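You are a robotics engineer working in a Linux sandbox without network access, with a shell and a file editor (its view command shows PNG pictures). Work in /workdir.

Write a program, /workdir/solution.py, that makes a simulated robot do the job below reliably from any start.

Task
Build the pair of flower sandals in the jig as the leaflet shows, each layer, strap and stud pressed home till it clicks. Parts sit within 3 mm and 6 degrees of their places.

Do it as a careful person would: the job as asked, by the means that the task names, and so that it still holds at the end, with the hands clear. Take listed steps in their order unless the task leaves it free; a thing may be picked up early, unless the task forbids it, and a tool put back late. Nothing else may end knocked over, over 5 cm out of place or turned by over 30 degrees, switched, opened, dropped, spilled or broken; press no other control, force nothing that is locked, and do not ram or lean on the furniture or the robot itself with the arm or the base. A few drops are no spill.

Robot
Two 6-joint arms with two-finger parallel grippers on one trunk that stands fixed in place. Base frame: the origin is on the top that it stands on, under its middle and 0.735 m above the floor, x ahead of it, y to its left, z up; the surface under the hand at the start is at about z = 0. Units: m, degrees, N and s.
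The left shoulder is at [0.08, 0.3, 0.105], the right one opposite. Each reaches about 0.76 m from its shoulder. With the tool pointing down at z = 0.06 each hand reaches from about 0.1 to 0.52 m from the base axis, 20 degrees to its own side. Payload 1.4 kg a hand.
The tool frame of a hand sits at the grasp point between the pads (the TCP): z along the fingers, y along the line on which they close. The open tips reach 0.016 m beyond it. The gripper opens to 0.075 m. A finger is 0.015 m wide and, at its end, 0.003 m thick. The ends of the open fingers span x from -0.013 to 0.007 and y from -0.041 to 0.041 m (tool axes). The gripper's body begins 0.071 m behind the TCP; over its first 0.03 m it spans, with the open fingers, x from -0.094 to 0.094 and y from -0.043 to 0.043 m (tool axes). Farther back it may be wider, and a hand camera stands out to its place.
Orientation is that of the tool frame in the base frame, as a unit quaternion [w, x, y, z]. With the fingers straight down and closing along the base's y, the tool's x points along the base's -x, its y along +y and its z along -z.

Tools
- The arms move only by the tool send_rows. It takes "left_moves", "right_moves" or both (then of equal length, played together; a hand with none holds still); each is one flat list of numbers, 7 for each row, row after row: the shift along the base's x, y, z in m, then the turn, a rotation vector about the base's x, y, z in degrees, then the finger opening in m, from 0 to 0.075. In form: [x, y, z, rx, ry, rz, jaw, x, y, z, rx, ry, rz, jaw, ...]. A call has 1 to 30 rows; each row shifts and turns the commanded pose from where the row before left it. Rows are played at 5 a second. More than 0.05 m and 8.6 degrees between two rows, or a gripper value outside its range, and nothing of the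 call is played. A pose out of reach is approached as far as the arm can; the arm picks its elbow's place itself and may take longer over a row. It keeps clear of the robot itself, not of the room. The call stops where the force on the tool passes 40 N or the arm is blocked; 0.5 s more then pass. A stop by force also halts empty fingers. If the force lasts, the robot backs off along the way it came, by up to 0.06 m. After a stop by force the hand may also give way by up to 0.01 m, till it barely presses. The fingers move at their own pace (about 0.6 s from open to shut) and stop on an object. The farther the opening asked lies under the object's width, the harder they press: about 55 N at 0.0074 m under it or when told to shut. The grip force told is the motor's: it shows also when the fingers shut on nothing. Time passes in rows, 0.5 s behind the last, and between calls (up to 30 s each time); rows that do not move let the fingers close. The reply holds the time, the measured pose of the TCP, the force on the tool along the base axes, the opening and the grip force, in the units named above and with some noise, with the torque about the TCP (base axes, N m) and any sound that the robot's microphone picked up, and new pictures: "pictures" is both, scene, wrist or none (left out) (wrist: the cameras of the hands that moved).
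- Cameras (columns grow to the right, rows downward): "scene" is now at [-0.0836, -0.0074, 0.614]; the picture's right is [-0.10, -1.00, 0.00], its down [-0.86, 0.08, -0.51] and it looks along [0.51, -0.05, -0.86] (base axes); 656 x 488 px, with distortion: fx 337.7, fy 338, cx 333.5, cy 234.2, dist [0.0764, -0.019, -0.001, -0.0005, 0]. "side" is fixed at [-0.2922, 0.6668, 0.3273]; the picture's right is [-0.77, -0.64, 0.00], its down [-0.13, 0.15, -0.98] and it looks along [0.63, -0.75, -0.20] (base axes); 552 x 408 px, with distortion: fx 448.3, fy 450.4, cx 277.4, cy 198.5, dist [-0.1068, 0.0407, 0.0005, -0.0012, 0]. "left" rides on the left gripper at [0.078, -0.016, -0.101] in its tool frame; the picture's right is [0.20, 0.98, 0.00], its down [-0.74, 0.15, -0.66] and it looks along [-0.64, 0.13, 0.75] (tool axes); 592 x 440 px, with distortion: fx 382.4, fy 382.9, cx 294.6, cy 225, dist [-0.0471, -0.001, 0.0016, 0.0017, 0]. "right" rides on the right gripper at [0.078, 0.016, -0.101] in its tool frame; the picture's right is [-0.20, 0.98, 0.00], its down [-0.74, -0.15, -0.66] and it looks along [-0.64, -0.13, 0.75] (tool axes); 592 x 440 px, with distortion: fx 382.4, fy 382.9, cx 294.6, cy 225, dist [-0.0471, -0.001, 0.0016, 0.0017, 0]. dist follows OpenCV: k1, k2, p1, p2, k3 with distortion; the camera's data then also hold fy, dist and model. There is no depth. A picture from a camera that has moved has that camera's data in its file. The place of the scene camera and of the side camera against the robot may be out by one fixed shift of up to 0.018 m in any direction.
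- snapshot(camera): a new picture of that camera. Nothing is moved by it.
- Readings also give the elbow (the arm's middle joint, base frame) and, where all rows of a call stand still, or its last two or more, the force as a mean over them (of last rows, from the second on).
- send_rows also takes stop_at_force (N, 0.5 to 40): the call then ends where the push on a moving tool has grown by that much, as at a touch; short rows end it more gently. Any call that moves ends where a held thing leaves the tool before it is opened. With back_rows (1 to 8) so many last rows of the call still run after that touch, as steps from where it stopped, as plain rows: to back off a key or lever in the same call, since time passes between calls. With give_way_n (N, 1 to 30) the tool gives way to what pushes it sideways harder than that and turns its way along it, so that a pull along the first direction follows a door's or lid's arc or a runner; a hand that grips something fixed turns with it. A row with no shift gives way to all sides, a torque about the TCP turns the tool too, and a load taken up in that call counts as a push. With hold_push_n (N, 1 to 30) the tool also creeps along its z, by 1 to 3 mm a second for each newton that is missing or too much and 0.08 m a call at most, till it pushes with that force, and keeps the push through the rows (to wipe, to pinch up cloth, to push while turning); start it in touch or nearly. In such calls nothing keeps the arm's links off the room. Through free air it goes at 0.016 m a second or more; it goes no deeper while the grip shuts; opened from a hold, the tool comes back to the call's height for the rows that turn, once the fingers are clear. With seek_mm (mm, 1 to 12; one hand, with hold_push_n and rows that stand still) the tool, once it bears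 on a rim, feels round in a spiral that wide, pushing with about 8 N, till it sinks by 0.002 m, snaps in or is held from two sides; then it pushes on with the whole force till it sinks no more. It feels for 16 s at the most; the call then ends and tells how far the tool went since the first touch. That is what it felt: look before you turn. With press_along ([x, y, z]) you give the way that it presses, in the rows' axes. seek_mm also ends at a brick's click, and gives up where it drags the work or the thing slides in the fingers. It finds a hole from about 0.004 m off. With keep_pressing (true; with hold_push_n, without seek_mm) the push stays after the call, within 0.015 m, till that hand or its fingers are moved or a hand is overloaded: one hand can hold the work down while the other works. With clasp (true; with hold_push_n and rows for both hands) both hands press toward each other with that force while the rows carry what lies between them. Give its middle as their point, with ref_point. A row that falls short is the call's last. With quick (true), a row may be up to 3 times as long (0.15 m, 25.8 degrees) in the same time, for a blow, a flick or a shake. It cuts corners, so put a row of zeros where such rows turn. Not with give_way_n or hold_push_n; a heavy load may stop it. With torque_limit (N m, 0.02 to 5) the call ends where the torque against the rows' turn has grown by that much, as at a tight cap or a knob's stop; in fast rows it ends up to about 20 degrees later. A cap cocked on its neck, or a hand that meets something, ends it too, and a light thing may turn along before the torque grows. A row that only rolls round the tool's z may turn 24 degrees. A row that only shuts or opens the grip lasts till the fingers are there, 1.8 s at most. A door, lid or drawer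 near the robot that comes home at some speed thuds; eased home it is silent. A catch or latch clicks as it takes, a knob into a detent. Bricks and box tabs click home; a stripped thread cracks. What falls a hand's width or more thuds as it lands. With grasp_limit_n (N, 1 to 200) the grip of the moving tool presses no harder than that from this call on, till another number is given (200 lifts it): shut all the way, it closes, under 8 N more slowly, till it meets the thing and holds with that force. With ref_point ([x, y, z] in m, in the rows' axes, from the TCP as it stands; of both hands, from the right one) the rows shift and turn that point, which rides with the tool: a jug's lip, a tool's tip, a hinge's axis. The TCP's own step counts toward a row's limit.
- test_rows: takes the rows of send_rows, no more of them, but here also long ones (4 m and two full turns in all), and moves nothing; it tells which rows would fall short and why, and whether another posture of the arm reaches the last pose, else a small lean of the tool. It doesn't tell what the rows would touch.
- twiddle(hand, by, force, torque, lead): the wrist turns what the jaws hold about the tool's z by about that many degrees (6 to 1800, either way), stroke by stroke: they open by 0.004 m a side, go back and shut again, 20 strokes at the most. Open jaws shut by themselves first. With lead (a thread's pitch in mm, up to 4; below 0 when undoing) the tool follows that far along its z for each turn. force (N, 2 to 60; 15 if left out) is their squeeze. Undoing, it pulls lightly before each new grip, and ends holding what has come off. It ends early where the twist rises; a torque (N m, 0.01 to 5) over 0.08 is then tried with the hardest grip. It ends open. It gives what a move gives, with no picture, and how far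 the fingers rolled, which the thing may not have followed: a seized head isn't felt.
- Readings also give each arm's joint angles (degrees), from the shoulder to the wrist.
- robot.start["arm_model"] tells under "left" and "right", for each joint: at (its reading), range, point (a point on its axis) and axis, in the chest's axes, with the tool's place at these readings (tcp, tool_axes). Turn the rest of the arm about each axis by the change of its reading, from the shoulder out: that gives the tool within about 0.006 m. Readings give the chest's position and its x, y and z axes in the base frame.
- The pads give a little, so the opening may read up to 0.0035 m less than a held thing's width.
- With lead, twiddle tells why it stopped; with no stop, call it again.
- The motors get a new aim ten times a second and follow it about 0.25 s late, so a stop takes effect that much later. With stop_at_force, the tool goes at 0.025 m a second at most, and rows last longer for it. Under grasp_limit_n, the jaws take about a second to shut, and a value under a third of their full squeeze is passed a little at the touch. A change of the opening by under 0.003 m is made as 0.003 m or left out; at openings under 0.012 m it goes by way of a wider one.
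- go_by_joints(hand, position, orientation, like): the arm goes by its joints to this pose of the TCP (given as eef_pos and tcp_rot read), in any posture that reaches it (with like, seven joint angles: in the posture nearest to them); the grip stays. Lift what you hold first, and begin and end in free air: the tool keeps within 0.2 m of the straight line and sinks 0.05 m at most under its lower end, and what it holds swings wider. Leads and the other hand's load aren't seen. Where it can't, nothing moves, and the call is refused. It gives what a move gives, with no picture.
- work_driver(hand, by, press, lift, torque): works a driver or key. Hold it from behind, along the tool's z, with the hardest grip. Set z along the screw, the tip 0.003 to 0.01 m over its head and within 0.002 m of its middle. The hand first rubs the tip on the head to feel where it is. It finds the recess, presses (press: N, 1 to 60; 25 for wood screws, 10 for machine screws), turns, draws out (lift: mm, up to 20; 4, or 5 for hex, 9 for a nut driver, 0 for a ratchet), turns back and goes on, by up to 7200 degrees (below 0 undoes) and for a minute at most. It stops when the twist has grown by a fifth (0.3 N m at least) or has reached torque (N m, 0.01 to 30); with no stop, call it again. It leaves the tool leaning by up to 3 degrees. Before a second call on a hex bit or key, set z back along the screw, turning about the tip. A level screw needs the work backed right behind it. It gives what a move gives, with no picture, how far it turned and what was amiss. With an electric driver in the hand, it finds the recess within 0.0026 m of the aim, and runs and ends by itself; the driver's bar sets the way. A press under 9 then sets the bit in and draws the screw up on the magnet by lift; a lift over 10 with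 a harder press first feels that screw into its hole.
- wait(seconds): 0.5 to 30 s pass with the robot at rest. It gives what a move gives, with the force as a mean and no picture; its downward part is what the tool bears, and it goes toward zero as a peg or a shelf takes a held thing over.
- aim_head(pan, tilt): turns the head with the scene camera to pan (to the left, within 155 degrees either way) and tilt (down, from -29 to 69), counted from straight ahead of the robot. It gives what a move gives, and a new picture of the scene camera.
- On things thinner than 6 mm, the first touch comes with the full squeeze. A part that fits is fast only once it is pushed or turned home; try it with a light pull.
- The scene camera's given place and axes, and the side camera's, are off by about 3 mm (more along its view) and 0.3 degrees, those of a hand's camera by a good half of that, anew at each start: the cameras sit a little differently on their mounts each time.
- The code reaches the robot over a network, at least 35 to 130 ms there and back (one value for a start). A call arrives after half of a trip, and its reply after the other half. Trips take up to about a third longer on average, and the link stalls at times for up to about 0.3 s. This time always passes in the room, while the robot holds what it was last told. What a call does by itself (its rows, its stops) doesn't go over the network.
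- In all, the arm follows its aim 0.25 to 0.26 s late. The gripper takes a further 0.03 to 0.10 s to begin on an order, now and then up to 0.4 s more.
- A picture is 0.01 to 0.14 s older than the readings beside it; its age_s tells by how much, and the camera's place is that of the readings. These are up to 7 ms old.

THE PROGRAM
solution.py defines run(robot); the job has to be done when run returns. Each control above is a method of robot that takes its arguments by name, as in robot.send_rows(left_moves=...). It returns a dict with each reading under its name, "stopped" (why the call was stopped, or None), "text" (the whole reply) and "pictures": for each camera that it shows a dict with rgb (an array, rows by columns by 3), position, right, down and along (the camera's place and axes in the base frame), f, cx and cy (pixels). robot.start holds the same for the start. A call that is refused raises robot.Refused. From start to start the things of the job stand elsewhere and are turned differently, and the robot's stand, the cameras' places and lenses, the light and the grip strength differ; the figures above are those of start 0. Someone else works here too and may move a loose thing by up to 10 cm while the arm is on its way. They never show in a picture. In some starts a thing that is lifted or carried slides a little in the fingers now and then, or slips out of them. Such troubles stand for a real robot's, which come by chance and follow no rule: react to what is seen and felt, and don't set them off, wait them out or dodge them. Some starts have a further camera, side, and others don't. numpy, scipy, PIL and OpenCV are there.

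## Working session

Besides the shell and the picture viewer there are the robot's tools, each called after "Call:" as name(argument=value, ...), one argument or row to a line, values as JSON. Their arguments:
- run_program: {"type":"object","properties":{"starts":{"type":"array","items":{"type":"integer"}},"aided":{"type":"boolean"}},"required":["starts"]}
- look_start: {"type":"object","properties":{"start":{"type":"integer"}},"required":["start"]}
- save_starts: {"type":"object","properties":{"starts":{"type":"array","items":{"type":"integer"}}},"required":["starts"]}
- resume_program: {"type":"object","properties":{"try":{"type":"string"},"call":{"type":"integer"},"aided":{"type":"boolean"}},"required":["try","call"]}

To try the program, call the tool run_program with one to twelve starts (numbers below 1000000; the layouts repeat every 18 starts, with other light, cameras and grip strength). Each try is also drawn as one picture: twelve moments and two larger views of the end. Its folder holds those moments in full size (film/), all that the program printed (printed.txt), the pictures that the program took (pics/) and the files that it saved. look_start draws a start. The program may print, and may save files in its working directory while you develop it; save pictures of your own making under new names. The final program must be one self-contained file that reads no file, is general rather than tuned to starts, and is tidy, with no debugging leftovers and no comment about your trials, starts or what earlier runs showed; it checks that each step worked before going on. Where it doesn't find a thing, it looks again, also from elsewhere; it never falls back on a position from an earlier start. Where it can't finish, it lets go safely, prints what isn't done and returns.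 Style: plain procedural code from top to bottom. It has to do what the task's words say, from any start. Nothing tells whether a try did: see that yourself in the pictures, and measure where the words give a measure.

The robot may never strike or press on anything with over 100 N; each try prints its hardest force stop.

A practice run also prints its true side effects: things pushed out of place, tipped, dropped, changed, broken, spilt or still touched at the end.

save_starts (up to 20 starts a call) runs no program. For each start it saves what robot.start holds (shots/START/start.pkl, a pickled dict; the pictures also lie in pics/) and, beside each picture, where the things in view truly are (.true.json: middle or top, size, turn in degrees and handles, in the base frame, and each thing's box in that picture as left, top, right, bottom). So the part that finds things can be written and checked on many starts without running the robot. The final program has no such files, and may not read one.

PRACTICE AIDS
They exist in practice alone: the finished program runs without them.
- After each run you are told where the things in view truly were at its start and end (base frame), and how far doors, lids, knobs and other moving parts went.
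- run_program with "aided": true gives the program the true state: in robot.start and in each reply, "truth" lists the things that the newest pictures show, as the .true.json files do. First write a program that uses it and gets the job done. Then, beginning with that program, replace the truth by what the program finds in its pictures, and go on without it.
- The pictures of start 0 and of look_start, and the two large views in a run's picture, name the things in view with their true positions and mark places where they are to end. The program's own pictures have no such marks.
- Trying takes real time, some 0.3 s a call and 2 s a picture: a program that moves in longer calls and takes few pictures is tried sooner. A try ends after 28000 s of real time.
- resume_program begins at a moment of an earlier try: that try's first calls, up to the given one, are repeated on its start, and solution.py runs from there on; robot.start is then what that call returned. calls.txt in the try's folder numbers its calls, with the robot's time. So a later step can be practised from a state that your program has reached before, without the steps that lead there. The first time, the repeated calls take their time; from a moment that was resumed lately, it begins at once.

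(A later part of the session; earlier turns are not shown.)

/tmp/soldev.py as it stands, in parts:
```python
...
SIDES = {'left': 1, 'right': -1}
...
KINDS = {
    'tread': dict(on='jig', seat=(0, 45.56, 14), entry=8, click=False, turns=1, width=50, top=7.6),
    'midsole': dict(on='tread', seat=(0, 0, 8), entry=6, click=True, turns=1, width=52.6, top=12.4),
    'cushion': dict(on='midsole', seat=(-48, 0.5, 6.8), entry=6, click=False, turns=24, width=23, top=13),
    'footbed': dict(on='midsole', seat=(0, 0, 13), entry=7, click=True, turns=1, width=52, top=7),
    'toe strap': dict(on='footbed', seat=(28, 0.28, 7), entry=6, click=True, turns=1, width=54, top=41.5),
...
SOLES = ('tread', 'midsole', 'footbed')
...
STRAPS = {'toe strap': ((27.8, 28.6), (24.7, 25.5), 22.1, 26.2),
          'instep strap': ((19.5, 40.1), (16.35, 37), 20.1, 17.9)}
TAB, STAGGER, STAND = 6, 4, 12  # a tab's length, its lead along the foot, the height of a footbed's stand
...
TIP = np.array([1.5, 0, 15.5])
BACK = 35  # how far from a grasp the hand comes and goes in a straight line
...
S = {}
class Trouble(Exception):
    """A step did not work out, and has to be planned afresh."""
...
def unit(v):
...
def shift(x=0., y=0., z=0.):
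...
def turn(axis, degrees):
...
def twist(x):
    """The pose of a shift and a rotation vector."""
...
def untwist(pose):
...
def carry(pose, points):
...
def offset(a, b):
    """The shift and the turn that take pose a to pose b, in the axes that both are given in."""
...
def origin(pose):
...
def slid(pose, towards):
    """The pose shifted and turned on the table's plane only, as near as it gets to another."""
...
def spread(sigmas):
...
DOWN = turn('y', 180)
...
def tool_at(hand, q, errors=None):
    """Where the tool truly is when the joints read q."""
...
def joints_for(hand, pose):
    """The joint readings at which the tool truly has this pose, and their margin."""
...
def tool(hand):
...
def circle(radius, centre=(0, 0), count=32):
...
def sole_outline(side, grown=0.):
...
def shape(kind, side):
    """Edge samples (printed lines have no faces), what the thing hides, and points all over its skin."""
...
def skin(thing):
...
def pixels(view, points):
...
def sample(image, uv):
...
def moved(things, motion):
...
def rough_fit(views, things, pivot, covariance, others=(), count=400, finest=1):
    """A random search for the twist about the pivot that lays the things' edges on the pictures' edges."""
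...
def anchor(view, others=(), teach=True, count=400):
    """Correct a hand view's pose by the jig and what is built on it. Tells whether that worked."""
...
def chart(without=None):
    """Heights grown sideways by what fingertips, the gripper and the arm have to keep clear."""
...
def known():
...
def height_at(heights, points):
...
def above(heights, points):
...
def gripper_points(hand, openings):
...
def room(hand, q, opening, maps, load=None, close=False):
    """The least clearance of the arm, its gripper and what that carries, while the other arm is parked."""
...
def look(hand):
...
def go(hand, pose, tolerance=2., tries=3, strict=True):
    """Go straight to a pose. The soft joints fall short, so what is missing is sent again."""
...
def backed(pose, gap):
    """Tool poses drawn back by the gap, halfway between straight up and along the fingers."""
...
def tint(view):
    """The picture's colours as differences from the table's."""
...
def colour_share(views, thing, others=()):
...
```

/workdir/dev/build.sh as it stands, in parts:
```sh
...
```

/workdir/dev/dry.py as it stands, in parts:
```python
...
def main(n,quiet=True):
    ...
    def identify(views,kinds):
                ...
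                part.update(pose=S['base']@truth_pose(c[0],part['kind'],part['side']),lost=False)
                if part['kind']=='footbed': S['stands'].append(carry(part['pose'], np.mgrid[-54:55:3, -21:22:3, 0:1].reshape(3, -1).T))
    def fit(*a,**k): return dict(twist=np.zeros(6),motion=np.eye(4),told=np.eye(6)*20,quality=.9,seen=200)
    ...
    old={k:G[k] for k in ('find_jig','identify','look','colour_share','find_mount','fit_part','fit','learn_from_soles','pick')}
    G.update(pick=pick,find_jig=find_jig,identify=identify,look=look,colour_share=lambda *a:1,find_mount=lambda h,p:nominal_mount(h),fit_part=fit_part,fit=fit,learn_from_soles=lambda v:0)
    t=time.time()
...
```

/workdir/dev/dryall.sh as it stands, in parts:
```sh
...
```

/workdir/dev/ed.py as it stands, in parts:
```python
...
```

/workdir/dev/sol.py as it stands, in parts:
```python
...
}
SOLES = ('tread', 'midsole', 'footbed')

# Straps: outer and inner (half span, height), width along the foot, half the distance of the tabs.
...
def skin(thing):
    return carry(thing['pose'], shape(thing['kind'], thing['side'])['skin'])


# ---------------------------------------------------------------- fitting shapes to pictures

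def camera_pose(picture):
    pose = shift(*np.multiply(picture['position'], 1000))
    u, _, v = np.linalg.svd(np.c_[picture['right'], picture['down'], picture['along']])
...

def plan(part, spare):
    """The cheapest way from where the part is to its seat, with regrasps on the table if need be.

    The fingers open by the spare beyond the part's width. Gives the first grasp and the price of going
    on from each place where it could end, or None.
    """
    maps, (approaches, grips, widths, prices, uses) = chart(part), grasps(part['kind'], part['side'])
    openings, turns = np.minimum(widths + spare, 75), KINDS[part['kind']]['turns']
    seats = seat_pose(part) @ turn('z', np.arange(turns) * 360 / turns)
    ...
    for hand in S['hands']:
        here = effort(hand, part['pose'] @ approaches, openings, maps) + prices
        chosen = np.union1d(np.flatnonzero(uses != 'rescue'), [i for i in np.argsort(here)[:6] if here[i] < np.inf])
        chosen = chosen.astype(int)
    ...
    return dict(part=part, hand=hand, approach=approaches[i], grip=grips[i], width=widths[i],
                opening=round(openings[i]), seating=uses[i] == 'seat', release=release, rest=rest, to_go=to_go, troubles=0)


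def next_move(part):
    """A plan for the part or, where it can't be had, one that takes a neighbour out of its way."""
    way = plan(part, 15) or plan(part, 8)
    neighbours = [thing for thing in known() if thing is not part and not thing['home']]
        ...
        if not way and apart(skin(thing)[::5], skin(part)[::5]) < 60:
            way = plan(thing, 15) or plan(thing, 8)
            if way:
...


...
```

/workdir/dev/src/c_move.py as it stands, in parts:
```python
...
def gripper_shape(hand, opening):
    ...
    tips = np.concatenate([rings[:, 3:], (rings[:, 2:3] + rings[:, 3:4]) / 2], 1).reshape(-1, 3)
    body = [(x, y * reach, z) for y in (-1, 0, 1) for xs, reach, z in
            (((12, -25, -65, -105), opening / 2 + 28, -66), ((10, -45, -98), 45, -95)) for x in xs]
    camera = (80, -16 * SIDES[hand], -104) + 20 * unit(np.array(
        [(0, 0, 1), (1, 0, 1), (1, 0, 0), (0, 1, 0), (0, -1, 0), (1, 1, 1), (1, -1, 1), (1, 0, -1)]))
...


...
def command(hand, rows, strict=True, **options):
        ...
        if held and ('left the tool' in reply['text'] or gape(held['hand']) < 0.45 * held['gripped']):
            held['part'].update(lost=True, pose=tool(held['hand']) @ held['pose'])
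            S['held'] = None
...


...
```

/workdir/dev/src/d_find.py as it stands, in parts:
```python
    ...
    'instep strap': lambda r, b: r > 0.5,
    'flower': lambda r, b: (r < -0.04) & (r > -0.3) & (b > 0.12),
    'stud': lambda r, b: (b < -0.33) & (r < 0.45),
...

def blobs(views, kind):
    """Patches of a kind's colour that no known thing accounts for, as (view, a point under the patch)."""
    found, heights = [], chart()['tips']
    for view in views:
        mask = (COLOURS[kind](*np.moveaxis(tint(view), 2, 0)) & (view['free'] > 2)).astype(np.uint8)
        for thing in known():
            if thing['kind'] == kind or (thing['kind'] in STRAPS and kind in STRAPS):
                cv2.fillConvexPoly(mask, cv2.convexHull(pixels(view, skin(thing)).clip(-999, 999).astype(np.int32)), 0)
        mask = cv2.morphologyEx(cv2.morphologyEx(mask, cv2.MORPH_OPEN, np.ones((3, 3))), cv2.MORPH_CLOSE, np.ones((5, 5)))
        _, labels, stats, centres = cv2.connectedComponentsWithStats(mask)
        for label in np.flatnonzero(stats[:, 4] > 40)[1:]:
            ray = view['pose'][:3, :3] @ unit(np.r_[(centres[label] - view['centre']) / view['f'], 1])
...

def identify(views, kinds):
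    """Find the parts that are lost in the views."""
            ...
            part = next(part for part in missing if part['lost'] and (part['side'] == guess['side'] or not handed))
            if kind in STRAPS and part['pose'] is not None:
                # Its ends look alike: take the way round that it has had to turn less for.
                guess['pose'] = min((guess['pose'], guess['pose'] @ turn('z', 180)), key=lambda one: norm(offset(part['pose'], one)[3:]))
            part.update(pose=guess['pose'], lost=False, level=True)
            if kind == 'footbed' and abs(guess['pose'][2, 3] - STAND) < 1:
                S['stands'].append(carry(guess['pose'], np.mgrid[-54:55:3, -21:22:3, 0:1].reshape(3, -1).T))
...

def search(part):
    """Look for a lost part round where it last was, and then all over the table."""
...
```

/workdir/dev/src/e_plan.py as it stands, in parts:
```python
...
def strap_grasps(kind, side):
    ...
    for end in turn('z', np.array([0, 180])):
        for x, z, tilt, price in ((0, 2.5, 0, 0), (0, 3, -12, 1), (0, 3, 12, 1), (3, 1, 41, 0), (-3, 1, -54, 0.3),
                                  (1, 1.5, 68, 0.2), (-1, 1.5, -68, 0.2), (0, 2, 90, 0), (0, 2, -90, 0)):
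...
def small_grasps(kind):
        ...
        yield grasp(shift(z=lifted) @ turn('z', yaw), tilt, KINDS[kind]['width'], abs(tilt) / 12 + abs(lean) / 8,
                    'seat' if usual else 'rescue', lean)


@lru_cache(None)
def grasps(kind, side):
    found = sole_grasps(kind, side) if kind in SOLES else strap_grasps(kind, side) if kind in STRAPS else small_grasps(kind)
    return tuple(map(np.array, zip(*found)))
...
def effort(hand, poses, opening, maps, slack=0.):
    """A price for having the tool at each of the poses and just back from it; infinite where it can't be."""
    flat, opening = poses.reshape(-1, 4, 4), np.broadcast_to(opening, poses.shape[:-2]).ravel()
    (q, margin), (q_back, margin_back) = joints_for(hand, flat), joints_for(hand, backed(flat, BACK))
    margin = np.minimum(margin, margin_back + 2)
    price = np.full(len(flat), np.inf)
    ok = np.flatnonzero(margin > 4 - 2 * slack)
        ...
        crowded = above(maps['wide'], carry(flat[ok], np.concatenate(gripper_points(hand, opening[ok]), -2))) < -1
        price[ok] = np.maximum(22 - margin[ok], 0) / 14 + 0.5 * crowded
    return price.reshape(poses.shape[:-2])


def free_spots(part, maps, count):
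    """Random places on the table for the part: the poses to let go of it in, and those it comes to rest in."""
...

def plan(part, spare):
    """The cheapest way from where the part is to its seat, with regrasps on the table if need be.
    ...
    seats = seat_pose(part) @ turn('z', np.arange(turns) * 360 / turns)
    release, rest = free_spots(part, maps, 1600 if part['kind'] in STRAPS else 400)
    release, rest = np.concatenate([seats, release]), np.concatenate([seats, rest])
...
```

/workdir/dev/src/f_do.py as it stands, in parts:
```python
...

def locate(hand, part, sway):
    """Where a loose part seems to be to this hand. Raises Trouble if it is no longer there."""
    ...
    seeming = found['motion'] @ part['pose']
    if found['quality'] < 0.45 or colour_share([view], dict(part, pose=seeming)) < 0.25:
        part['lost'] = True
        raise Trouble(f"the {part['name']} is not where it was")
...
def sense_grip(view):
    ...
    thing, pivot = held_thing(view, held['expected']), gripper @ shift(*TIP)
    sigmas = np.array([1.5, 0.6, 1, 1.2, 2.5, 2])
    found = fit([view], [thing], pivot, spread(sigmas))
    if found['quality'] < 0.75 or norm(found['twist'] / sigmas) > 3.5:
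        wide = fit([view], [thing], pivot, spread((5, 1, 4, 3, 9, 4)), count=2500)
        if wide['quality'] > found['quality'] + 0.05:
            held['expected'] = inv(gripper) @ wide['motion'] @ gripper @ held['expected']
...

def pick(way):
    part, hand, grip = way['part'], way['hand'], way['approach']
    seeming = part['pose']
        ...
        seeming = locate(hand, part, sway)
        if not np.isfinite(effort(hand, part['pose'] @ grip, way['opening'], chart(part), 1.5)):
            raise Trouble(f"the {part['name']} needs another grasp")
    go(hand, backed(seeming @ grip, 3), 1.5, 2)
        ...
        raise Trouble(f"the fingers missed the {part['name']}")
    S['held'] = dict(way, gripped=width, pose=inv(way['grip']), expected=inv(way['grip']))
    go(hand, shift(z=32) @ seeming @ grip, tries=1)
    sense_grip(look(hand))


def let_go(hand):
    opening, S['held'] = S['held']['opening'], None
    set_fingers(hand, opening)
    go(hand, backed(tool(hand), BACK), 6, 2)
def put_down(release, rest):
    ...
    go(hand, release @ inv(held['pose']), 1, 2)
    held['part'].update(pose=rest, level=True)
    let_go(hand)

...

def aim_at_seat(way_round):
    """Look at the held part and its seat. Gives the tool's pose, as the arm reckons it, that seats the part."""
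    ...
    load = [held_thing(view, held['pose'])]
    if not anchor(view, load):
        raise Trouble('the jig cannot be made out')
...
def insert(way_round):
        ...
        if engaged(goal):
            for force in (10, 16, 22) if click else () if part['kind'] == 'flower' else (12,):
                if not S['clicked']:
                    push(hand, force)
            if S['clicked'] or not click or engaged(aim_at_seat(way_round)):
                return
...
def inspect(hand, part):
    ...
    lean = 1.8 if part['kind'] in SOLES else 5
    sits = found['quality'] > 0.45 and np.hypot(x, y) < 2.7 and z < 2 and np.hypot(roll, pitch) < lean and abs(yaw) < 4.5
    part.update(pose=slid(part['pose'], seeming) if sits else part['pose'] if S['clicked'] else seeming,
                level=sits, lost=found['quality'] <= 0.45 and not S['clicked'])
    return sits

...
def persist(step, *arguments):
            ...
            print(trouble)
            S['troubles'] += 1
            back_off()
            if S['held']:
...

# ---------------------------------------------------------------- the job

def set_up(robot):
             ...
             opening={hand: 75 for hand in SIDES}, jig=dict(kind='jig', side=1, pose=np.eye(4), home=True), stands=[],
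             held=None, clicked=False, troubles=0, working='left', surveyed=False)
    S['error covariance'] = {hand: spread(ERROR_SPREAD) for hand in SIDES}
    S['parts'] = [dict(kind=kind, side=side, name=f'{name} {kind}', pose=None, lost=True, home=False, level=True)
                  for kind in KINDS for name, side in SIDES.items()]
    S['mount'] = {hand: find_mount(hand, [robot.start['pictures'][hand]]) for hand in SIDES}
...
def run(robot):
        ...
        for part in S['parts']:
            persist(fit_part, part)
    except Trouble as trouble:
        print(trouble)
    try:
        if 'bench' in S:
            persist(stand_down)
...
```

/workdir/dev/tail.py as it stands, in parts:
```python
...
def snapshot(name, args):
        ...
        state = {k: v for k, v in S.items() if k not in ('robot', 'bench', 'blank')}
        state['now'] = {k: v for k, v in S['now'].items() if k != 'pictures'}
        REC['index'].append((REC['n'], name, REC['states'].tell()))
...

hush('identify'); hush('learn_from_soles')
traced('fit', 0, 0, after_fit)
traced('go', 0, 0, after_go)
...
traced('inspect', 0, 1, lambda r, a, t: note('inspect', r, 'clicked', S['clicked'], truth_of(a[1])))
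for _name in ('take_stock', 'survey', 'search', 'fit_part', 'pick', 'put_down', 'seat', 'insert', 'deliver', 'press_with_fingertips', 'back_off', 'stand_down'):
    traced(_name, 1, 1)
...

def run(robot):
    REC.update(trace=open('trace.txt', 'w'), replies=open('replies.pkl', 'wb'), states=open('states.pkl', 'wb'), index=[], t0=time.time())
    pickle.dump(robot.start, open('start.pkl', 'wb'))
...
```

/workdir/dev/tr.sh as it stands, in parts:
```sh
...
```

```bash
cd /workdir/dev; cp -r src src_016; python - <<'E'
from ed import sub
# --- clearance
sub('c',"""    body = [(x, y * reach, z) for y in (-1, 0, 1) for xs, reach, z in
            (((12, -25, -65, -105), opening / 2 + 28, -66), ((10, -45, -98), 45, -95)) for x in xs]
""","""    body = [(x, y, -65) for x, count in ((12, 5), (-25, 5), (-65, 5), (-105, 9))
            for y in np.linspace(-1, 1, count) * (opening / 2 + 28)]
    body += [(x, y, -95) for x in (10, -45, -98) for y in (-45, 0, 45)]
""")
sub('d',"np.mgrid[-54:55:3, -21:22:3, 0:1]","np.mgrid[-57:58:3, -24:25:3, 0:1]")
sub('dry.py',"np.mgrid[-54:55:3, -21:22:3, 0:1]","np.mgrid[-57:58:3, -24:25:3, 0:1]")
sub('e',"""        price[ok] = np.maximum(22 - margin[ok], 0) / 14 + 0.5 * crowded
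""","""        sight = np.linspace(TIP, S['mount'][hand][:3, 3], 16)[2:]
        blind = above(maps['tips'], carry(flat[ok], sight)) < 0
        price[ok] = np.maximum(22 - margin[ok], 0) / 14 + 0.5 * crowded + 3 * blind
        for mishap in S['mishaps']:
            price[ok] += 2 * np.exp(-(((flat[ok] - mishap) * (1.3, 1.3, 1.3, 1 / 70)) ** 2).sum((1, 2)))
""")
sub('e','''    """A price for having the tool at each of the poses and just back from it; infinite where it can't be."""
''','''    """A price for having the tool at each of the poses and just back from it; infinite where it can't be.

    It rises near joint limits, in tight places, where the camera's sight is barred, and after mishaps there.
    """
''')
sub('f',"            S['troubles'] += 1\n","            S['mishaps'].append(tool(S['working']))\n")
sub('f',"held=None, clicked=False, troubles=0,","held=None, clicked=False, mishaps=[],")
# --- putting down
a=open('src/e_plan.py').read()
i,j=a.index('def free_spots'),a.index('def plan(')
a=a[:i]+'''def releases(part):
    """Ways to put a part down, as the pose to let go of it in and the one that it comes to rest in."""
    if part['kind'] in STRAPS:
        lying, standing = resting(part['kind'], part['side'])
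        return ([(shift(z=0.8) @ rest, rest) for rest in (lying, lying @ turn('z', 180))]
                + [(shift(z=1.6) @ standing @ turn('y', lean), standing) for lean in (-4, 4)])
    ways = [(shift(z=0.8), np.eye(4))]
    if part['kind'] in ROUND and part['pose'][2, 2] < 0.7:
        ways += [(grounded(part, turn('y', tilt), 2), np.eye(4)) for tilt in (14, 26)]
        ways.append((grounded(part, turn('y', 95), 1), grounded(part, turn('y', 95))))
    return ways


def free_spots(part, maps):
    """Random places on the table for the part: the poses to let go of it in, and those it comes to rest in."""
    rng, ways = np.random.default_rng(len(S['mishaps'])), np.array(releases(part))
    count = 400 * len(ways)
    place = shift(rng.uniform(S['base'][0, 3] + 130, 200, 12 * count), rng.uniform(-400, 360, 12 * count))
    poses = (place @ turn('z', rng.uniform(0, 360, len(place))))[:, None] @ rng.choice(ways, len(place))
    points = carry(poses[:, 0], shape(part['kind'], part['side'])['skin'][::13])
    points += 6 * unit(points - points.mean(1, keepdims=True))
    return poses[height_at(maps['tight'], points).max(1) == 0][:count].swapaxes(0, 1)


'''+a[j:]
a=a.replace("free_spots(part, maps, 1600 if part['kind'] in STRAPS else 400)","free_spots(part, maps)")
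a=a.replace("""                    'seat' if usual else 'rescue', lean)
""","""                    'seat' if usual else 'rescue', lean)
    if kind in ROUND:
        for yaw, tilt in ((0, -52), (0, -62), (0, -74), (0, -95), (0, -125), (0, -145),
                          (180, 38), (180, 50), (180, 62), (180, 95), (180, 125), (180, 140)):
            yield grasp(shift(z=6.3) @ turn('z', yaw) @ turn('y', tilt) @ shift(z=-3), 0, KINDS[kind]['width'], 1, 'move')
""")
a=a.replace("((0, 2.5, 0, 0), (0, 3, -12, 1), (0, 3, 12, 1),","((0, 3.5, 0, 0), (0, 4, -12, 1), (0, 4, 12, 1),")
open('src/e_plan.py','w').write(a)
sub('a',"SOLES = ('tread', 'midsole', 'footbed')\n","SOLES, ROUND = ('tread', 'midsole', 'footbed'), ('cushion', 'stud')\n")
sub('a',"""    return carry(thing['pose'], shape(thing['kind'], thing['side'])['skin'])
""",'''    return carry(thing['pose'], shape(thing['kind'], thing['side'])['skin'])


def grounded(part, pose, gap=0.):
    """The pose raised or lowered till the part is the gap above the table."""
    return shift(z=gap - skin(dict(part, pose=pose))[:, 2].min()) @ pose
''')
sub('f',"""    held['part'].update(pose=rest, level=True)
    let_go(hand)""","""    if offset(release @ inv(held['pose']), tool(hand))[2] > 2.2 and held['troubles'] < 2:
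        raise Trouble(f"something is in the way of the {held['part']['name']}")
    held['part'].update(pose=rest, level=True, lost=held['part']['fallen'])
    let_go(hand)""")
sub('f',"lost=True, home=False, level=True)\n","lost=True, fallen=False,\n                       home=False, level=True)\n")
sub('c',"held['part'].update(lost=True, pose=","held['part'].update(lost=True, fallen=True, pose=")
# --- grip sensing
sub('f',"""    sigmas = np.array([1.5, 0.6, 1, 1.2, 2.5, 2])
    found = fit([view], [thing], pivot, spread(sigmas))
    if found['quality'] < 0.75 or norm(found['twist'] / sigmas) > 3.5:
        wide = fit([view], [thing], pivot, spread((5, 1, 4, 3, 9, 4)), count=2500)
""","""    # A stud is too small to show its depth or its lean.
    telling = (1, 0.5, 0.05, 0.1, 0.05, 0.1) if thing['kind'] == 'stud' else 1
    sigmas = np.multiply((1.5, 0.6, 1, 1.2, 2.5, 2), telling)
    found = fit([view], [thing], pivot, spread(sigmas))
    if found['quality'] < 0.75 or norm(found['twist'] / sigmas) > 3.5:
        wide = fit([view], [thing], pivot, spread(np.multiply((5, 1, 4, 3, 9, 4), telling)), count=2500)
""")
sub('f',"    if found['quality'] < 0.45 or colour_share([view], dict(part, pose=seeming)) < 0.25:\n","    if not borne_out(view, dict(part, pose=seeming), found):\n")
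sub('f','''def locate(hand''','''def borne_out(view, thing, found):
    """Whether a fit is good enough, by its edges alone or together with the colour."""
    return found['quality'] > 0.75 or (found['quality'] > 0.45 and colour_share([view], thing) > 0.25)


def locate(hand''')
sub('f',"""    sits = found['quality'] > 0.45 and np.hypot(x, y) < 2.7 and z < 2 and np.hypot(roll, pitch) < lean and abs(yaw) < 4.5
    part.update(pose=slid(part['pose'], seeming) if sits else part['pose'] if S['clicked'] else seeming,
                level=sits, lost=found['quality'] <= 0.45 and not S['clicked'])
""","""    there = borne_out(view, dict(part, pose=seeming), found)
    sits = there and np.hypot(x, y) < 2.7 and z < 2 and np.hypot(roll, pitch) < lean and abs(yaw) < 4.5
    if sits:
        part.update(pose=slid(part['pose'], seeming), level=True)
    elif not S['clicked']:
        part.update(pose=seeming, level=False, fallen=True, lost=not there or part['kind'] == 'stud')
""")
sub('f',"for force in (10, 16, 22) if click","for force in (10, 16, 22, 27) if click")
sub('f',"engaged(aim_at_seat(way_round)):","engaged(aim_at_seat(way_round, teach=False)):")
sub('f',"def aim_at_seat(way_round):","def aim_at_seat(way_round, teach=True):")
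sub('f',"    if not anchor(view, load):","    if not anchor(view, load, teach):")
E
./build.sh; ./tr.sh 16_11 574 592 "fit " ; python - <<'E'
import sys; sys.path.insert(0,'/workdir/dev')
from lab import *
for run,n in (('16_3',658),('16_3',717),('16_1',742),('16_8',640)):
    e=[e for e in index(run) if e[1] in('locate','inspect') and e[0]<n][-1]
    a=restore(run,e[0],e[1]); v=view_at(run,e[0]+1); p=a[1]
    t=sample(tint(v),pixels(v,carry(p['pose'],shape(p['kind'],1)['face'])))
    print(run,e[:2],p['name'],np.round(np.percentile(t,(20,50,80),axis=0).T,2).tolist(), np.median(sample(v['rgb'],pixels(v,skin(p))),0))
E
```

```text
574 go [1.2 2 -1.5 0.4 -0.4 0.5] z 33.5 F [2.5 -0.9 4.8]
577 go [-2 2.7 -0.1 0.8 0.5 0.1] z 25.8 F [1.2 0.6 6]
578 fingers 52 -> 51.8 0.1
579 go [2.2 -1.1 2.1 -0.7 -0.6 -0.2] z 54.9 F [-0.5 -0.3 -0.6]
579 plan right instep strap right grip [14.7 0 11.3 81.7 0 160.4] seating False 0.6s
579 pick right instep strap right grip [14.7 0 11.3 81.7 0 160.4] seating False
579 fingers 52 -> 51.8 0.0
580 travel right [-72.7 37.5 83.4 71.4 -34.8 51.9] 0.0s
581 go [-0.4 -0.1 0.7 -0.3 0 0.2] z 58.1 F [0.1 -0.2 0.8]
582 located [-3.3 -255.1 11.2 38.6 -87.2 53] truth [294 -610 15] yaw 92.0 tilt 70 z [-0.009, 0.04] | mine [309.2 -595.1 10.8]
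583 !! stopped in row 4 (right hand): the arm was blocked; the commanded pose is now the measured one None 
583 TROUBLE go the right arm did not get there: stopped in row 4 (right hand): the arm was blocked; the commanded pose is now the measured one
583 back_off
584 fingers 66 -> 65.9 0.0
586 go [1.7 -9.6 -3.2 -2.7 -0.8 -0.5] z 78.0 F [2.9 2.6 -2.1]
586 fit_part right instep strap
586 plan right instep strap right grip [15.5 0 3.5 127.3 0 127.3] seating False 0.6s
586 pick right instep strap right grip [15.5 0 3.5 127.3 0 127.3] seating False
587 fingers 52 -> 51.8 0.1
588 !! None None OOR
588 TROUBLE travel the right arm did not get there: out of reach
588 back_off
589 fingers 66 -> 65.9 0.1
589 fit_part right instep strap
589 plan right instep strap right grip [14.8 0 8.7 100.7 0 149.2] seating False 0.6s
589 pick right instep strap right grip [14.8 0 8.7 100.7 0 149.2] seating False
590 fingers 52 -> 51.8 0.1
591 travel right [-67.5 34.5 81 70.2 -22.9 50.2] 0.0s
592 go [0.4 -0.9 -0.3 0.1 -0.4 0.1] z 59.4 F [0.1 -2.6 0.5]
16_3 (657, 'locate') left flower [[-0.03, -0.03, -0.01], [0.06, 0.18, 0.18]] [230.3 229.  212.6]
16_3 (716, 'inspect') right flower [[-0.14, -0.13, -0.12], [0.31, 0.32, 0.33]] [243.6 240.3 232.6]
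16_1 (736, 'locate') left stud [[0.2, 0.24, 0.29], [-0.9, -0.83, -0.77]] [136.2  92.3  23.5]
16_8 (622, 'locate') right flower [[-0.14, -0.13, -0.06], [0.15, 0.36, 0.37]] [196.5 181.9 158.2]
```

```bash
cd /workdir/dev; python - <<'E'
from ed import sub
sub('d',"(r < -0.04) & (r > -0.3) & (b > 0.12)","(r < 0) & (r > -0.3) & (b > 0.12)")
sub('d','''def blobs(views, kind):
    """Patches of a kind's colour that no known thing accounts for, as (view, a point under the patch)."""
    found, heights = [], chart()['tips']
    for view in views:
        mask = (COLOURS[kind](*np.moveaxis(tint(view), 2, 0)) & (view['free'] > 2)).astype(np.uint8)
        for thing in known():
            if thing['kind'] == kind or (thing['kind'] in STRAPS and kind in STRAPS):
                cv2.fillConvexPoly(mask, cv2.convexHull(pixels(view, skin(thing)).clip(-999, 999).astype(np.int32)), 0)
        mask = cv2.morphologyEx(cv2.morphologyEx(mask, cv2.MORPH_OPEN, np.ones((3, 3))), cv2.MORPH_CLOSE, np.ones((5, 5)))
        _, labels, stats, centres = cv2.connectedComponentsWithStats(mask)
''','''def patches(view, kind):
    """A mask of what has a kind's colour and is no known thing."""
    mask = (COLOURS[kind](*np.moveaxis(tint(view), 2, 0)) & (view['free'] > 2)).astype(np.uint8)
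    for thing in known():
        if thing['kind'] == kind or (thing['kind'] in STRAPS and kind in STRAPS):
            for u, v in pixels(view, skin(thing)).clip(-999, 999).astype(int):
                cv2.circle(mask, (u, v), int(2.5 * view['f'] / norm(offset(view['pose'], thing['pose'])[:3])), 0, -1)
    return cv2.morphologyEx(cv2.morphologyEx(mask, cv2.MORPH_OPEN, np.ones((3, 3))), cv2.MORPH_CLOSE, np.ones((5, 5)))


def blobs(views, kind):
    """Patches of a kind's colour and size, as (view, the point that it shows, the height of the ground there)."""
    found, heights = [], chart()['tips']
    for view in views:
        _, labels, stats, centres = cv2.connectedComponentsWithStats(patches(view, kind))
''')
sub('d',"""            for u, v in pixels(view, skin(thing)).clip(-999, 999).astype(int):
                cv2.circle(mask, (u, v), int(2.5 * view['f'] / norm(offset(view['pose'], thing['pose'])[:3])), 0, -1)
""","""            radius = int(3 * view['f'] / norm(view['pose'][:3, 3] - thing['pose'][:3, 3])) + 1
            for u, v in pixels(view, skin(thing)[::2]).clip(-999, 999).astype(int).tolist():
                cv2.circle(mask, (u, v), radius, 0, -1)
""")
sub('d',"""            if kind in STRAPS and part['pose'] is not None:
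                # Its ends look alike: take the way round that it has had to turn less for.
                guess['pose'] = min((guess['pose'], guess['pose'] @ turn('z', 180)), key=lambda one: norm(offset(part['pose'], one)[3:]))
            part.update(pose=guess['pose'], lost=False, level=True)
""","""            found_at(part, guess['pose'], True)
""")
sub('d','''def identify(views, kinds):''','''def found_at(part, pose, level):
    if part['kind'] in STRAPS and part['pose'] is not None:
        # Its ends look alike: take the way round that it has had to turn less for.
        pose = min((pose, pose @ turn('z', 180)), key=lambda one: norm(offset(part['pose'], one)[3:]))
    part.update(pose=pose, lost=False, level=level)


def identify(views, kinds):''')
a=open('src/d_find.py').read()
i=a.index('def search(')
a=a[:i]+'''def views_round(point, distance):
    """Three views of a point, from sides as different as can be."""
    q = {hand: viewpoints(hand, point[None], 2500, distance - 30, distance + 40) for hand in S['hands']}
    hand, views = max(q, key=lambda one: len(q[one]) * (1 + (one == S['working']))), []
    if len(q[hand]):
        eyes, heights = (tool_at(hand, q[hand]) @ S['mount'][hand])[:, :3, 3], chart()['tips']
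        rays = unit(eyes - point)
        likeness = 2.0 * (above(heights, np.linspace(point + 25 * rays, eyes, 30, axis=1)) < 0) + (rays[:, 2] < 0.7)
        for _ in range(3):
            best = np.argmin(likeness)
            likeness = np.maximum(likeness, rays @ rays[best])
            views += visit(hand, q[hand][best])
    for view in views:
        anchor(view, teach=False)
    return views


def fallen_guesses(part, views, point):
    """Poses near a point that a part may have: at rest on something level, and any way up."""
    kind, side = part['kind'], part['side']
    if kind in SOLES:
        poses = [shift(z=z) @ pose for z in (0, STAND, 22, 34) for _, pose in match_outline(
            ground_edges(views, z + KINDS[kind]['top'], 480), sole_outline(side), range(0, 360, 5), 6)]
        return [[pose for pose in poses if norm(pose[:2, 3] - point[:2]) < 90]] * 2
    cloud = point + np.mgrid[-24:25:2, -24:25:2, -24:25:2].reshape(3, -1).T
    votes = sum(sample(patches(view, kind), pixels(view, cloud)) for view in views) * (cloud[:, 2] > 0)
    middle, own = shift(*cloud[votes == votes.max()].mean(0)), shift(*-shape(kind, side)['skin'].mean(0))
    level = [turn('z', yaw) @ rest for rest in resting(kind, side) for yaw in range(0, 360 // KINDS[kind]['turns'], 15)]
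    if kind in ROUND:
        tumbled = [turn('z', yaw) @ turn('y', tilt) for yaw in range(0, 360, 20) for tilt in range(20, 181, 20)]
    else:
        tumbled = twist(np.c_[np.zeros((4000, 3)), Rotation.random(4000, 0).as_rotvec(degrees=True)])
        tumbled = tumbled[:500] if kind in STRAPS else tumbled[tumbled[:, 2, 2] > 0.5][:150]
    return middle @ np.array(level) @ own, middle @ np.array(tumbled) @ own


def middle_of(thing):
    return shift(*skin(thing).mean(0))


def all_round_fit(views, thing, lean):
    """A guess fitted to views from several sides, each of which may be a little out of place, with a rating."""
    views, others = [dict(view) for view in views], known()
    for sway in (4, 1.5):
        found = fit(views, [thing], middle_of(thing), spread((sway, sway, sway, lean, lean, 2 * sway)), others, 1000)
        thing = moved([thing], found['motion'])[0]
        each = [fit([view], [thing], middle_of(thing), spread((1, 1, 1, 0.1, 0.1, 0.1)), others) for view in views]
        for view, one in zip(views, each):
            view['pose'] = inv(one['motion']) @ view['pose']
    quality = sum(one['quality'] * one['seen'] for one in each) / (sum(one['seen'] for one in each) + 5)
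    return dict(thing, rating=quality * min(1, colour_share(views, thing, others) / 0.5), level=lean < 1)


def make_out(part, point):
    """Find how a part lies near a point, whichever way it has fallen."""
    views, guesses = views_round(point, 280 if part['kind'] in SOLES else 190), []
    if len(views) < 2:
        return
    for poses, lean in zip(fallen_guesses(part, views, point), (0.3, 8)):
        sway, things = spread((3, 3, 3, lean, lean, 7)), [dict(part, pose=pose) for pose in poses]
        things.sort(key=lambda one: -sum(rough_fit([view], [one], middle_of(one), sway, count=100, finest=2)[1]
                                         for view in views))
        guesses += [all_round_fit(views, thing, lean) for thing in things[:5]]
    best = max(guesses, key=lambda one: one['rating'] + 0.06 * one['level'], default=None)
    if best and best['rating'] > 0.5:
        on_table = skin(best)[:, 2].min() < 4
        found_at(part, grounded(part, best['pose']) if on_table else best['pose'], best['level'] or part['kind'] in ROUND)


def search(part):
    """Look for a lost part round where it last was, and then all over the table."""
    sole = part['kind'] in SOLES
    for radius in (70, 170, None, None):
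        if part['lost'] and sole and part['fallen']:
            make_out(part, part['pose'][:3, 3] * (1, 1, 0.2))
        if part['lost'] and (radius is None or part['pose'] is not None):
            points = table_points(part['pose'][:3, 3] if radius else None, radius)
            views = survey(points) if len(points) else []
            if views and (sole or not part['fallen']):
                identify(views, KINDS)
            leads = [] if sole or not part['lost'] else [point for _, point, _ in blobs(views, part['kind'])]
            for point in leads[:4]:
                if part['lost']:
                    make_out(part, point)
    if part['lost']:
        raise Trouble(f"the {part['name']} is nowhere to be seen")


'''
open('src/d_find.py','w').write(a)

# flower straightening
sub('f','''def pick(way):
    part, hand, grip''','''def take_hold(way):
    part, hand, grip''')
sub('f',"""    S['held'] = dict(way, gripped=width, pose=inv(way['grip']), expected=inv(way['grip']))
    go(hand, shift(z=32) @ seeming @ grip, tries=1)
    sense_grip(look(hand))
""","""    S['held'] = dict(way, gripped=width, pose=inv(way['grip']), expected=inv(way['grip']))


def pick(way):
    take_hold(way)
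    go(way['hand'], shift(z=32) @ tool(way['hand']), tries=1)
    sense_grip(look(way['hand']))
""")
E
sed -n '/^def back_off/,/^def set_up/p' src/f_do.py | head -5
```

```text
def back_off():
    """After trouble: open an empty hand, and lift it clear."""
    hand = S['working']
    try:
        if not S['held']:
```

```bash
cd /workdir/dev; python - <<'E'
from ed import sub
sub('f','''# ---------------------------------------------------------------- the job
''','''def straighten(flower):
    """The work on a stud can turn the flower under it: measure that, and turn it back."""
    for _ in range(3):
        if S['held']:
            let_go(S['held']['hand'])
        flower.update(pose=seat_pose(flower), lost=False)
        pivot, others = origin(flower['pose']), [thing for thing in known() if thing is not flower]
        views = views_round(pivot[:3, 3], 190)
        found = fit(views, [flower], pivot, spread((0.8, 0.8, 0.5, 0.5, 0.5, 18)), others, 1000)
        yaw = (found['twist'][5] + 36) % 72 - 36
        flower['pose'] = flower['pose'] @ turn('z', yaw)
        way = found['quality'] > 0.5 and abs(yaw) > 4 and plan(flower, 15)
        if not way:
            return
        take_hold(way)
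        axis = origin(flower['pose'])
        go(way['hand'], axis @ turn('z', -yaw) @ inv(axis) @ tool(way['hand']), 0.8, 2)
        let_go(way['hand'])


# ---------------------------------------------------------------- the job
''')
sub('f',"""            persist(fit_part, part)
""","""            persist(fit_part, part)
        for part in S['parts']:
            if part['kind'] == 'flower':
                persist(straighten, part)
""")
sub('tail.py',"'back_off', 'stand_down'):","'back_off', 'stand_down', 'straighten'):")
sub('tail.py',"hush('identify'); hush('learn_from_soles')\n","""hush('identify'); hush('learn_from_soles'); hush('make_out')
traced('all_round_fit', 0, 0, lambda r, a, t: note('guess', a[2], f"{r['rating']:.2f}", untwist(r['pose'])))
traced('make_out', 1, 1, lambda r, a, t: note('made out', 'LOST' if a[0]['lost'] else f"{untwist(a[0]['pose'])} tilt {np.degrees(np.arccos(a[0]['pose'][2, 2].clip(-1, 1))):.0f} level {a[0]['level']}", truth_of(a[0]), f'{t:.0f}s'))
""")
sub('tail.py',"""def run(robot):
    REC.update(""","""_command = command
_seat = seat
DROP = dict(rng=None, done=set(), travel=False)
_travel = travel


def travel(hand, goal):
    DROP['travel'] = True
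    try: _travel(hand, goal)
    finally: DROP['travel'] = False


def seat(way_round):
    if OPT.get('askew') and S['held']['part']['name'] == 'right flower':
        _seat(way_round @ turn('z', 14))
    else:
        _seat(way_round)


def command(hand, rows, strict=True, **options):
    held = S['held']
    if OPT.get('drops') and held and DROP['travel'] and held['part']['name'] not in DROP['done'] and len(rows) > 2:
        rng = DROP['rng'] = DROP['rng'] or np.random.default_rng(int(1e6 * abs(S['base'][0, 3])) % 9999 + OPT.get('seed', 0))
        DROP['done'].add(held['part']['name'])
        if rng.random() < OPT['drops'].get(held['part']['kind'], 0):
            k = rng.integers(1, len(rows) - 1)
            note('DROP', held['part']['name'], k, len(rows))
            flat = np.c_[rows[:, :3] / 1000, rows[:, 3:], np.where(np.arange(len(rows)) < k, 0, held['opening']) / 1000][:k + 2]
            S['now'].update(S['robot'].send_rows(**{hand + '_moves': flat[-30:].ravel().tolist()}))
            S['opening'][hand] = held['opening']
            held['part'].update(lost=True, fallen=True, pose=tool(hand) @ held['pose'])
            S['held'] = None
            raise Trouble('drop ' + held['part']['name'])
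    return _command(hand, rows, strict, **options)


def run(robot):
    REC.update(""")
sub('dry.py',"G.update(pick=pick,","G.update(straighten=lambda f:0,pick=pick,")
E
./build.sh; ./dryall.sh
```

```text
bash: ./dryall.sh: Permission denied
```

```bash
cd /workdir/dev; bash dryall.sh
```

```text
  1 0 calls 431 pics 152 clock 764 picks 22 cpu 24
  8 no grasp of the left cushion leads to its seat
  1 1 calls 140 pics 61 clock 301 picks 5 cpu 18
  1 2 calls 483 pics 174 clock 844 picks 27 cpu 29
  1   unseen right instep strap
  1 3 calls 368 pics 138 clock 661 picks 18 cpu 19
  1 4 calls 420 pics 152 clock 731 picks 22 cpu 26
  1 5 calls 474 pics 166 clock 844 picks 25 cpu 26
  1 6 calls 447 pics 158 clock 786 picks 23 cpu 23
  1 7 calls 462 pics 161 clock 825 picks 24 cpu 25
  1 8 calls 442 pics 159 clock 770 picks 23 cpu 24
  1 9 calls 443 pics 158 clock 794 picks 23 cpu 25
  1 10 calls 442 pics 158 clock 768 picks 23 cpu 23
  1 the left arm has no free way
  1 11 calls 439 pics 161 clock 767 picks 24 cpu 25
  1 12 calls 439 pics 160 clock 765 picks 23 cpu 27
  1 13 calls 446 pics 156 clock 787 picks 23 cpu 25
  1 14 calls 434 pics 155 clock 763 picks 22 cpu 23
  1 15 calls 453 pics 163 clock 801 picks 24 cpu 27
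  1 16 calls 433 pics 155 clock 764 picks 22 cpu 23
  1 17 calls 461 pics 162 clock 824 picks 24 cpu 25
```

```bash
cd /workdir/dev; tail -30 /tmp/dry1.txt | grep -v "go \|back_off" | head -12 | cut -c1-170; python - <<'E'
from dry import *
import dry
try: main(1)
except Exception as e: print(e)
part=[p for p in S['parts'] if not p['home']][0]
print(part['name'],untwist(part['pose']),S['base'][:3,3])
for p in known(): 
    if p is not part and norm(p['pose'][:2,3]-part['pose'][:2,3])<140: print(p.get('name'),untwist(p['pose']))
S['mishaps']=[]
maps=chart(part); ap,gr,w,pr,us=grasps('cushion',1)
for h in SIDES:
    for sp in (15,8):
        e=effort(h,part['pose']@ap,w+sp,maps); print(h,sp,np.isfinite(e).sum(), (joints_for(h,part['pose']@ap)[1]>4).sum())
E
```

```text
 137  294.8 TROUBLE fit_part no grasp of the left cushion leads to its seat
 138  296.0   fingers 61 -> 61.0 0.1
 138  296.0 fit_part left cushion
 138  296.0   plan None 0.6s
 138  296.0   plan None 0.6s
 138  296.0 TROUBLE fit_part no grasp of the left cushion leads to its seat
 139  297.2 fit_part left cushion
 139  297.2   plan None 0.7s
 139  297.2   plan None 0.6s
 139  297.2 TROUBLE fit_part no grasp of the left cushion leads to its seat
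 139  297.2 fit_part left cushion
 139  297.2   plan None 0.6s
no grasp of the left cushion leads to its seat
no grasp of the left cushion leads to its seat
no grasp of the left cushion leads to its seat
no grasp of the left cushion leads to its seat
no grasp of the left cushion leads to its seat
no grasp of the left cushion leads to its seat
no grasp of the left cushion leads to its seat
no grasp of the left cushion leads to its seat
giving up
Not done: left cushion, right cushion, left footbed, right footbed, left toe strap, right toe strap, left instep strap, right instep strap, left flower, right flower, left stud, right stud
1 calls 140 pics 61 clock 301 picks 5 cpu 18
left cushion [296.7 235.6   0.    0.    0.  155. ] [-306.3   38.6    0. ]
left stud [198.7 253.6   0.    0.    0.  -41. ]
left 15 0 66
left 8 0 66
right 15 0 0
right 8 0 0
```

```bash
cd /workdir/dev; grep -A3 "fit_part left cushion" ../runs/016_start1/trace.txt | cut -c1-170; cat > /tmp/x.py <<'E'
import sys; sys.path.insert(0,'/workdir/dev')
from lab import *
part,_=restore('16_1',[e[0] for e in index('16_1') if e[1]=='fit_part'][5],'fit_part')[0],0
for e in index('16_1'):
    if e[1]=='fit_part':
        part=restore('16_1',e[0],'fit_part')[0]
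        if part['name']=='left cushion': break
S['mishaps']=[]
print(untwist(part['pose']))
maps=chart(part); ap,gr,w,pr,us=grasps('cushion',1); h='left'
P=part['pose']@ap; q,m=joints_for(h,P); qb,mb=joints_for(h,backed(P,BACK))
rows=[]
for i in np.flatnonzero(np.minimum(m,mb+2)>4):
    tips,body=gripper_points(h,31); out=[]
    for Q in (P[i],backed(P[i],BACK)):
        b=carry(Q,body); g=b[:,2]-height_at(maps['tight'],b)
        out+=[above(maps['tips'],carry(Q,tips)),g.min()-2]
        if Q is not None and len(out)==2: k=g.argmin(); where=body[k],b[k]
    rows.append((room(h,q[i],31,maps,close=True),room(h,qb[i],31,maps,close=True),np.array(out),untwist(ap[i]@DOWN)[3:],m[i],*where))
for r in sorted(rows,key=lambda r:-min(r[0],r[1]-5))[:6]: print(*[np.round(x,0) for x in r])
E
python /tmp/x.py
```

```text
 206  398.6 fit_part left cushion
 206  398.6   plan left cushion left grip [ -2.4   8.9  19.8 -27.4 -35.7 -71.4] seating False 0.5s
 206  398.6   pick left cushion left grip [ -2.4   8.9  19.8 -27.4 -35.7 -71.4] seating False
 207  401.5     fingers 38 -> 37.2 0.0
[298.9 237.6   0.    0.    0.    0.8]
-11.0 34.0 [  2. -11.  34.  37.] [-19. -42. -68.] 48.0 [-105.   22.  -65.] [312. 217. 140.]
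-16.0 34.0 [  2. -16.  34.  46.] [-26. -36. -46.] 42.0 [-105.  -22.  -65.] [311. 216. 140.]
-19.0 34.0 [  2. -19.  34.  34.] [-20. -39. -32.] 55.0 [-105.  -33.  -65.] [309. 211. 142.]
-23.0 37.0 [  4. -23.  37.  54.] [-22. -38. -57.] 44.0 [-105.    0.  -65.] [312. 216. 138.]
-24.0 34.0 [  2. -24.  34.  35.] [-15. -40. -18.] 63.0 [-105.  -33.  -65.] [316. 215. 142.]
-27.0 34.0 [  2. -27.  34.  40.] [-13. -43. -53.] 59.0 [-42. -24. -27.] [276. 216.  64.]
```

```bash
cd /workdir/dev; python - <<'E'
from ed import sub
sub('e',"product((0, -15, -30, -42, 15, 30), yaws, (0,) if kind == 'flower' else (0, 10, -10)):","product((0, -15, -30, -42, -49, 15, 30), yaws, leans):")
sub('e',"""    for tilt, yaw, lean in product((0, -15, -30, -42, -49""","""    leans = {'cushion': (0, 10, -10, 18, -18), 'flower': (0,), 'stud': (0, 10, -10, 20, -20)}[kind]
    for tilt, yaw, lean in product((0, -15, -30, -42, -49""")
E
./build.sh; python /tmp/x.py
```

```text
[298.9 237.6   0.    0.    0.    0.8]
3.0 21.0 [ 3.  5. 35. 21.] [-26. -44. -56.] 48.0 [ 94. -16. -90.] [213. 350.   7.]
2.0 36.0 [ 2. 24. 36. 69.] [-15. -12.  74.] 34.0 [-105.   44.  -65.] [261. 357.  70.]
1.0 33.0 [ 1.  5. 33. 37.] [-16. -47. -18.] 71.0 [ 94. -16. -90.] [163. 275.   7.]
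-0.0 33.0 [-0. 29. 33. 66.] [-18. -30.  -5.] 46.0 [-17.  26. -27.] [299. 276.  44.]
-0.0 31.0 [-0.  4. 31. 36.] [-17. -49.  -8.] 75.0 [ 94. -16. -90.] [159. 253.   6.]
-0.0 32.0 [-0. -0. 32. 33.] [-12. -46. -64.] 58.0 [-42. -24. -27.] [268. 218.  61.]
```

```bash
cd /workdir/dev; python - <<'E'
from ed import sub
sub('e',"product((0, -15, -30, -42, -49, 15, 30), yaws, leans):","product((0, -15, -30, -42, -49, 15, 30), yaws, (0,) if kind == 'flower' else (0, 10, -10)):")
sub('e',"""    leans = {'cushion': (0, 10, -10, 18, -18), 'flower': (0,), 'stud': (0, 10, -10, 20, -20)}[kind]
""","")
sub('e','''def plan(part, spare):
    """The cheapest way from where the part is to its seat, with regrasps on the table if need be.

    The fingers open by the spare beyond the part's width. Gives the first grasp and the price of going
    on from each place where it could end, or None.
    """
    maps, (approaches, grips, widths, prices, uses) = chart(part), grasps(part['kind'], part['side'])
''','''def plan(part, spare=15, cramped=False):
    """The cheapest way from where the part is to its seat, with regrasps on the table if need be.

    The fingers open by the spare beyond the part's width; if cramped, the first grasp keeps less clear
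    of things. Gives that grasp and the price of going on from each place where it could end, or None.
    """
    maps, (approaches, grips, widths, prices, uses) = chart(part), grasps(part['kind'], part['side'])
    first_maps = dict(maps, tight=maps['tips']) if cramped else maps
''')
sub('e',"openings, maps) + prices\n","openings, first_maps) + prices\n")
sub('e',"""                opening=round(openings[i]), seating=uses[i] == 'seat', release=release, rest=rest, to_go=to_go, troubles=0)""",
"""                opening=round(openings[i]), seating=uses[i] == 'seat', maps=first_maps, release=release, rest=rest,
                to_go=to_go, troubles=0)""")
sub('e',"way = plan(part, 15) or plan(part, 8)","way = plan(part) or plan(part, 8)")
sub('e',"way = plan(thing, 15) or plan(thing, 8)","way = plan(thing) or plan(thing, 8)")
sub('e',"""    if not way:
        raise Trouble(f"no grasp""","""    way = way or plan(part, 12, cramped=True) or plan(part, 7, cramped=True)
    if not way:
        raise Trouble(f"no grasp""")
sub('f',"way['opening'], chart(part), 1.5)):\n            raise","way['opening'], way['maps'], 1.5)):\n            raise")
sub('f',"plan(flower, 15)","plan(flower)")
sub('tail.py',"        state['now'] =","        if state.get('held'): state['held'] = {k: v for k, v in state['held'].items() if k != 'maps'}\n        args = tuple({k: v for k, v in a.items() if k != 'maps'} if isinstance(a, dict) and 'maps' in a else a for a in args)\n        state['now'] =")
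E
./build.sh; python dry.py 1 2>&1 | tail; grep "pick left cushion" /tmp/dry1.txt
```

```text
Both sandals are built.
1 calls 451 pics 161 clock 785 picks 24 cpu 26
 120  269.0   pick left cushion left grip [  9.3  -5.4  18.6  63.  -16.9 138.2] seating False
 134  293.2   pick left cushion left grip [  -1.3   -0.7   22.8   -0.    -0.  -150. ] seating True
```

```bash
cd /workdir/dev; ./build.sh askew=1
```

```text
(no output)
```

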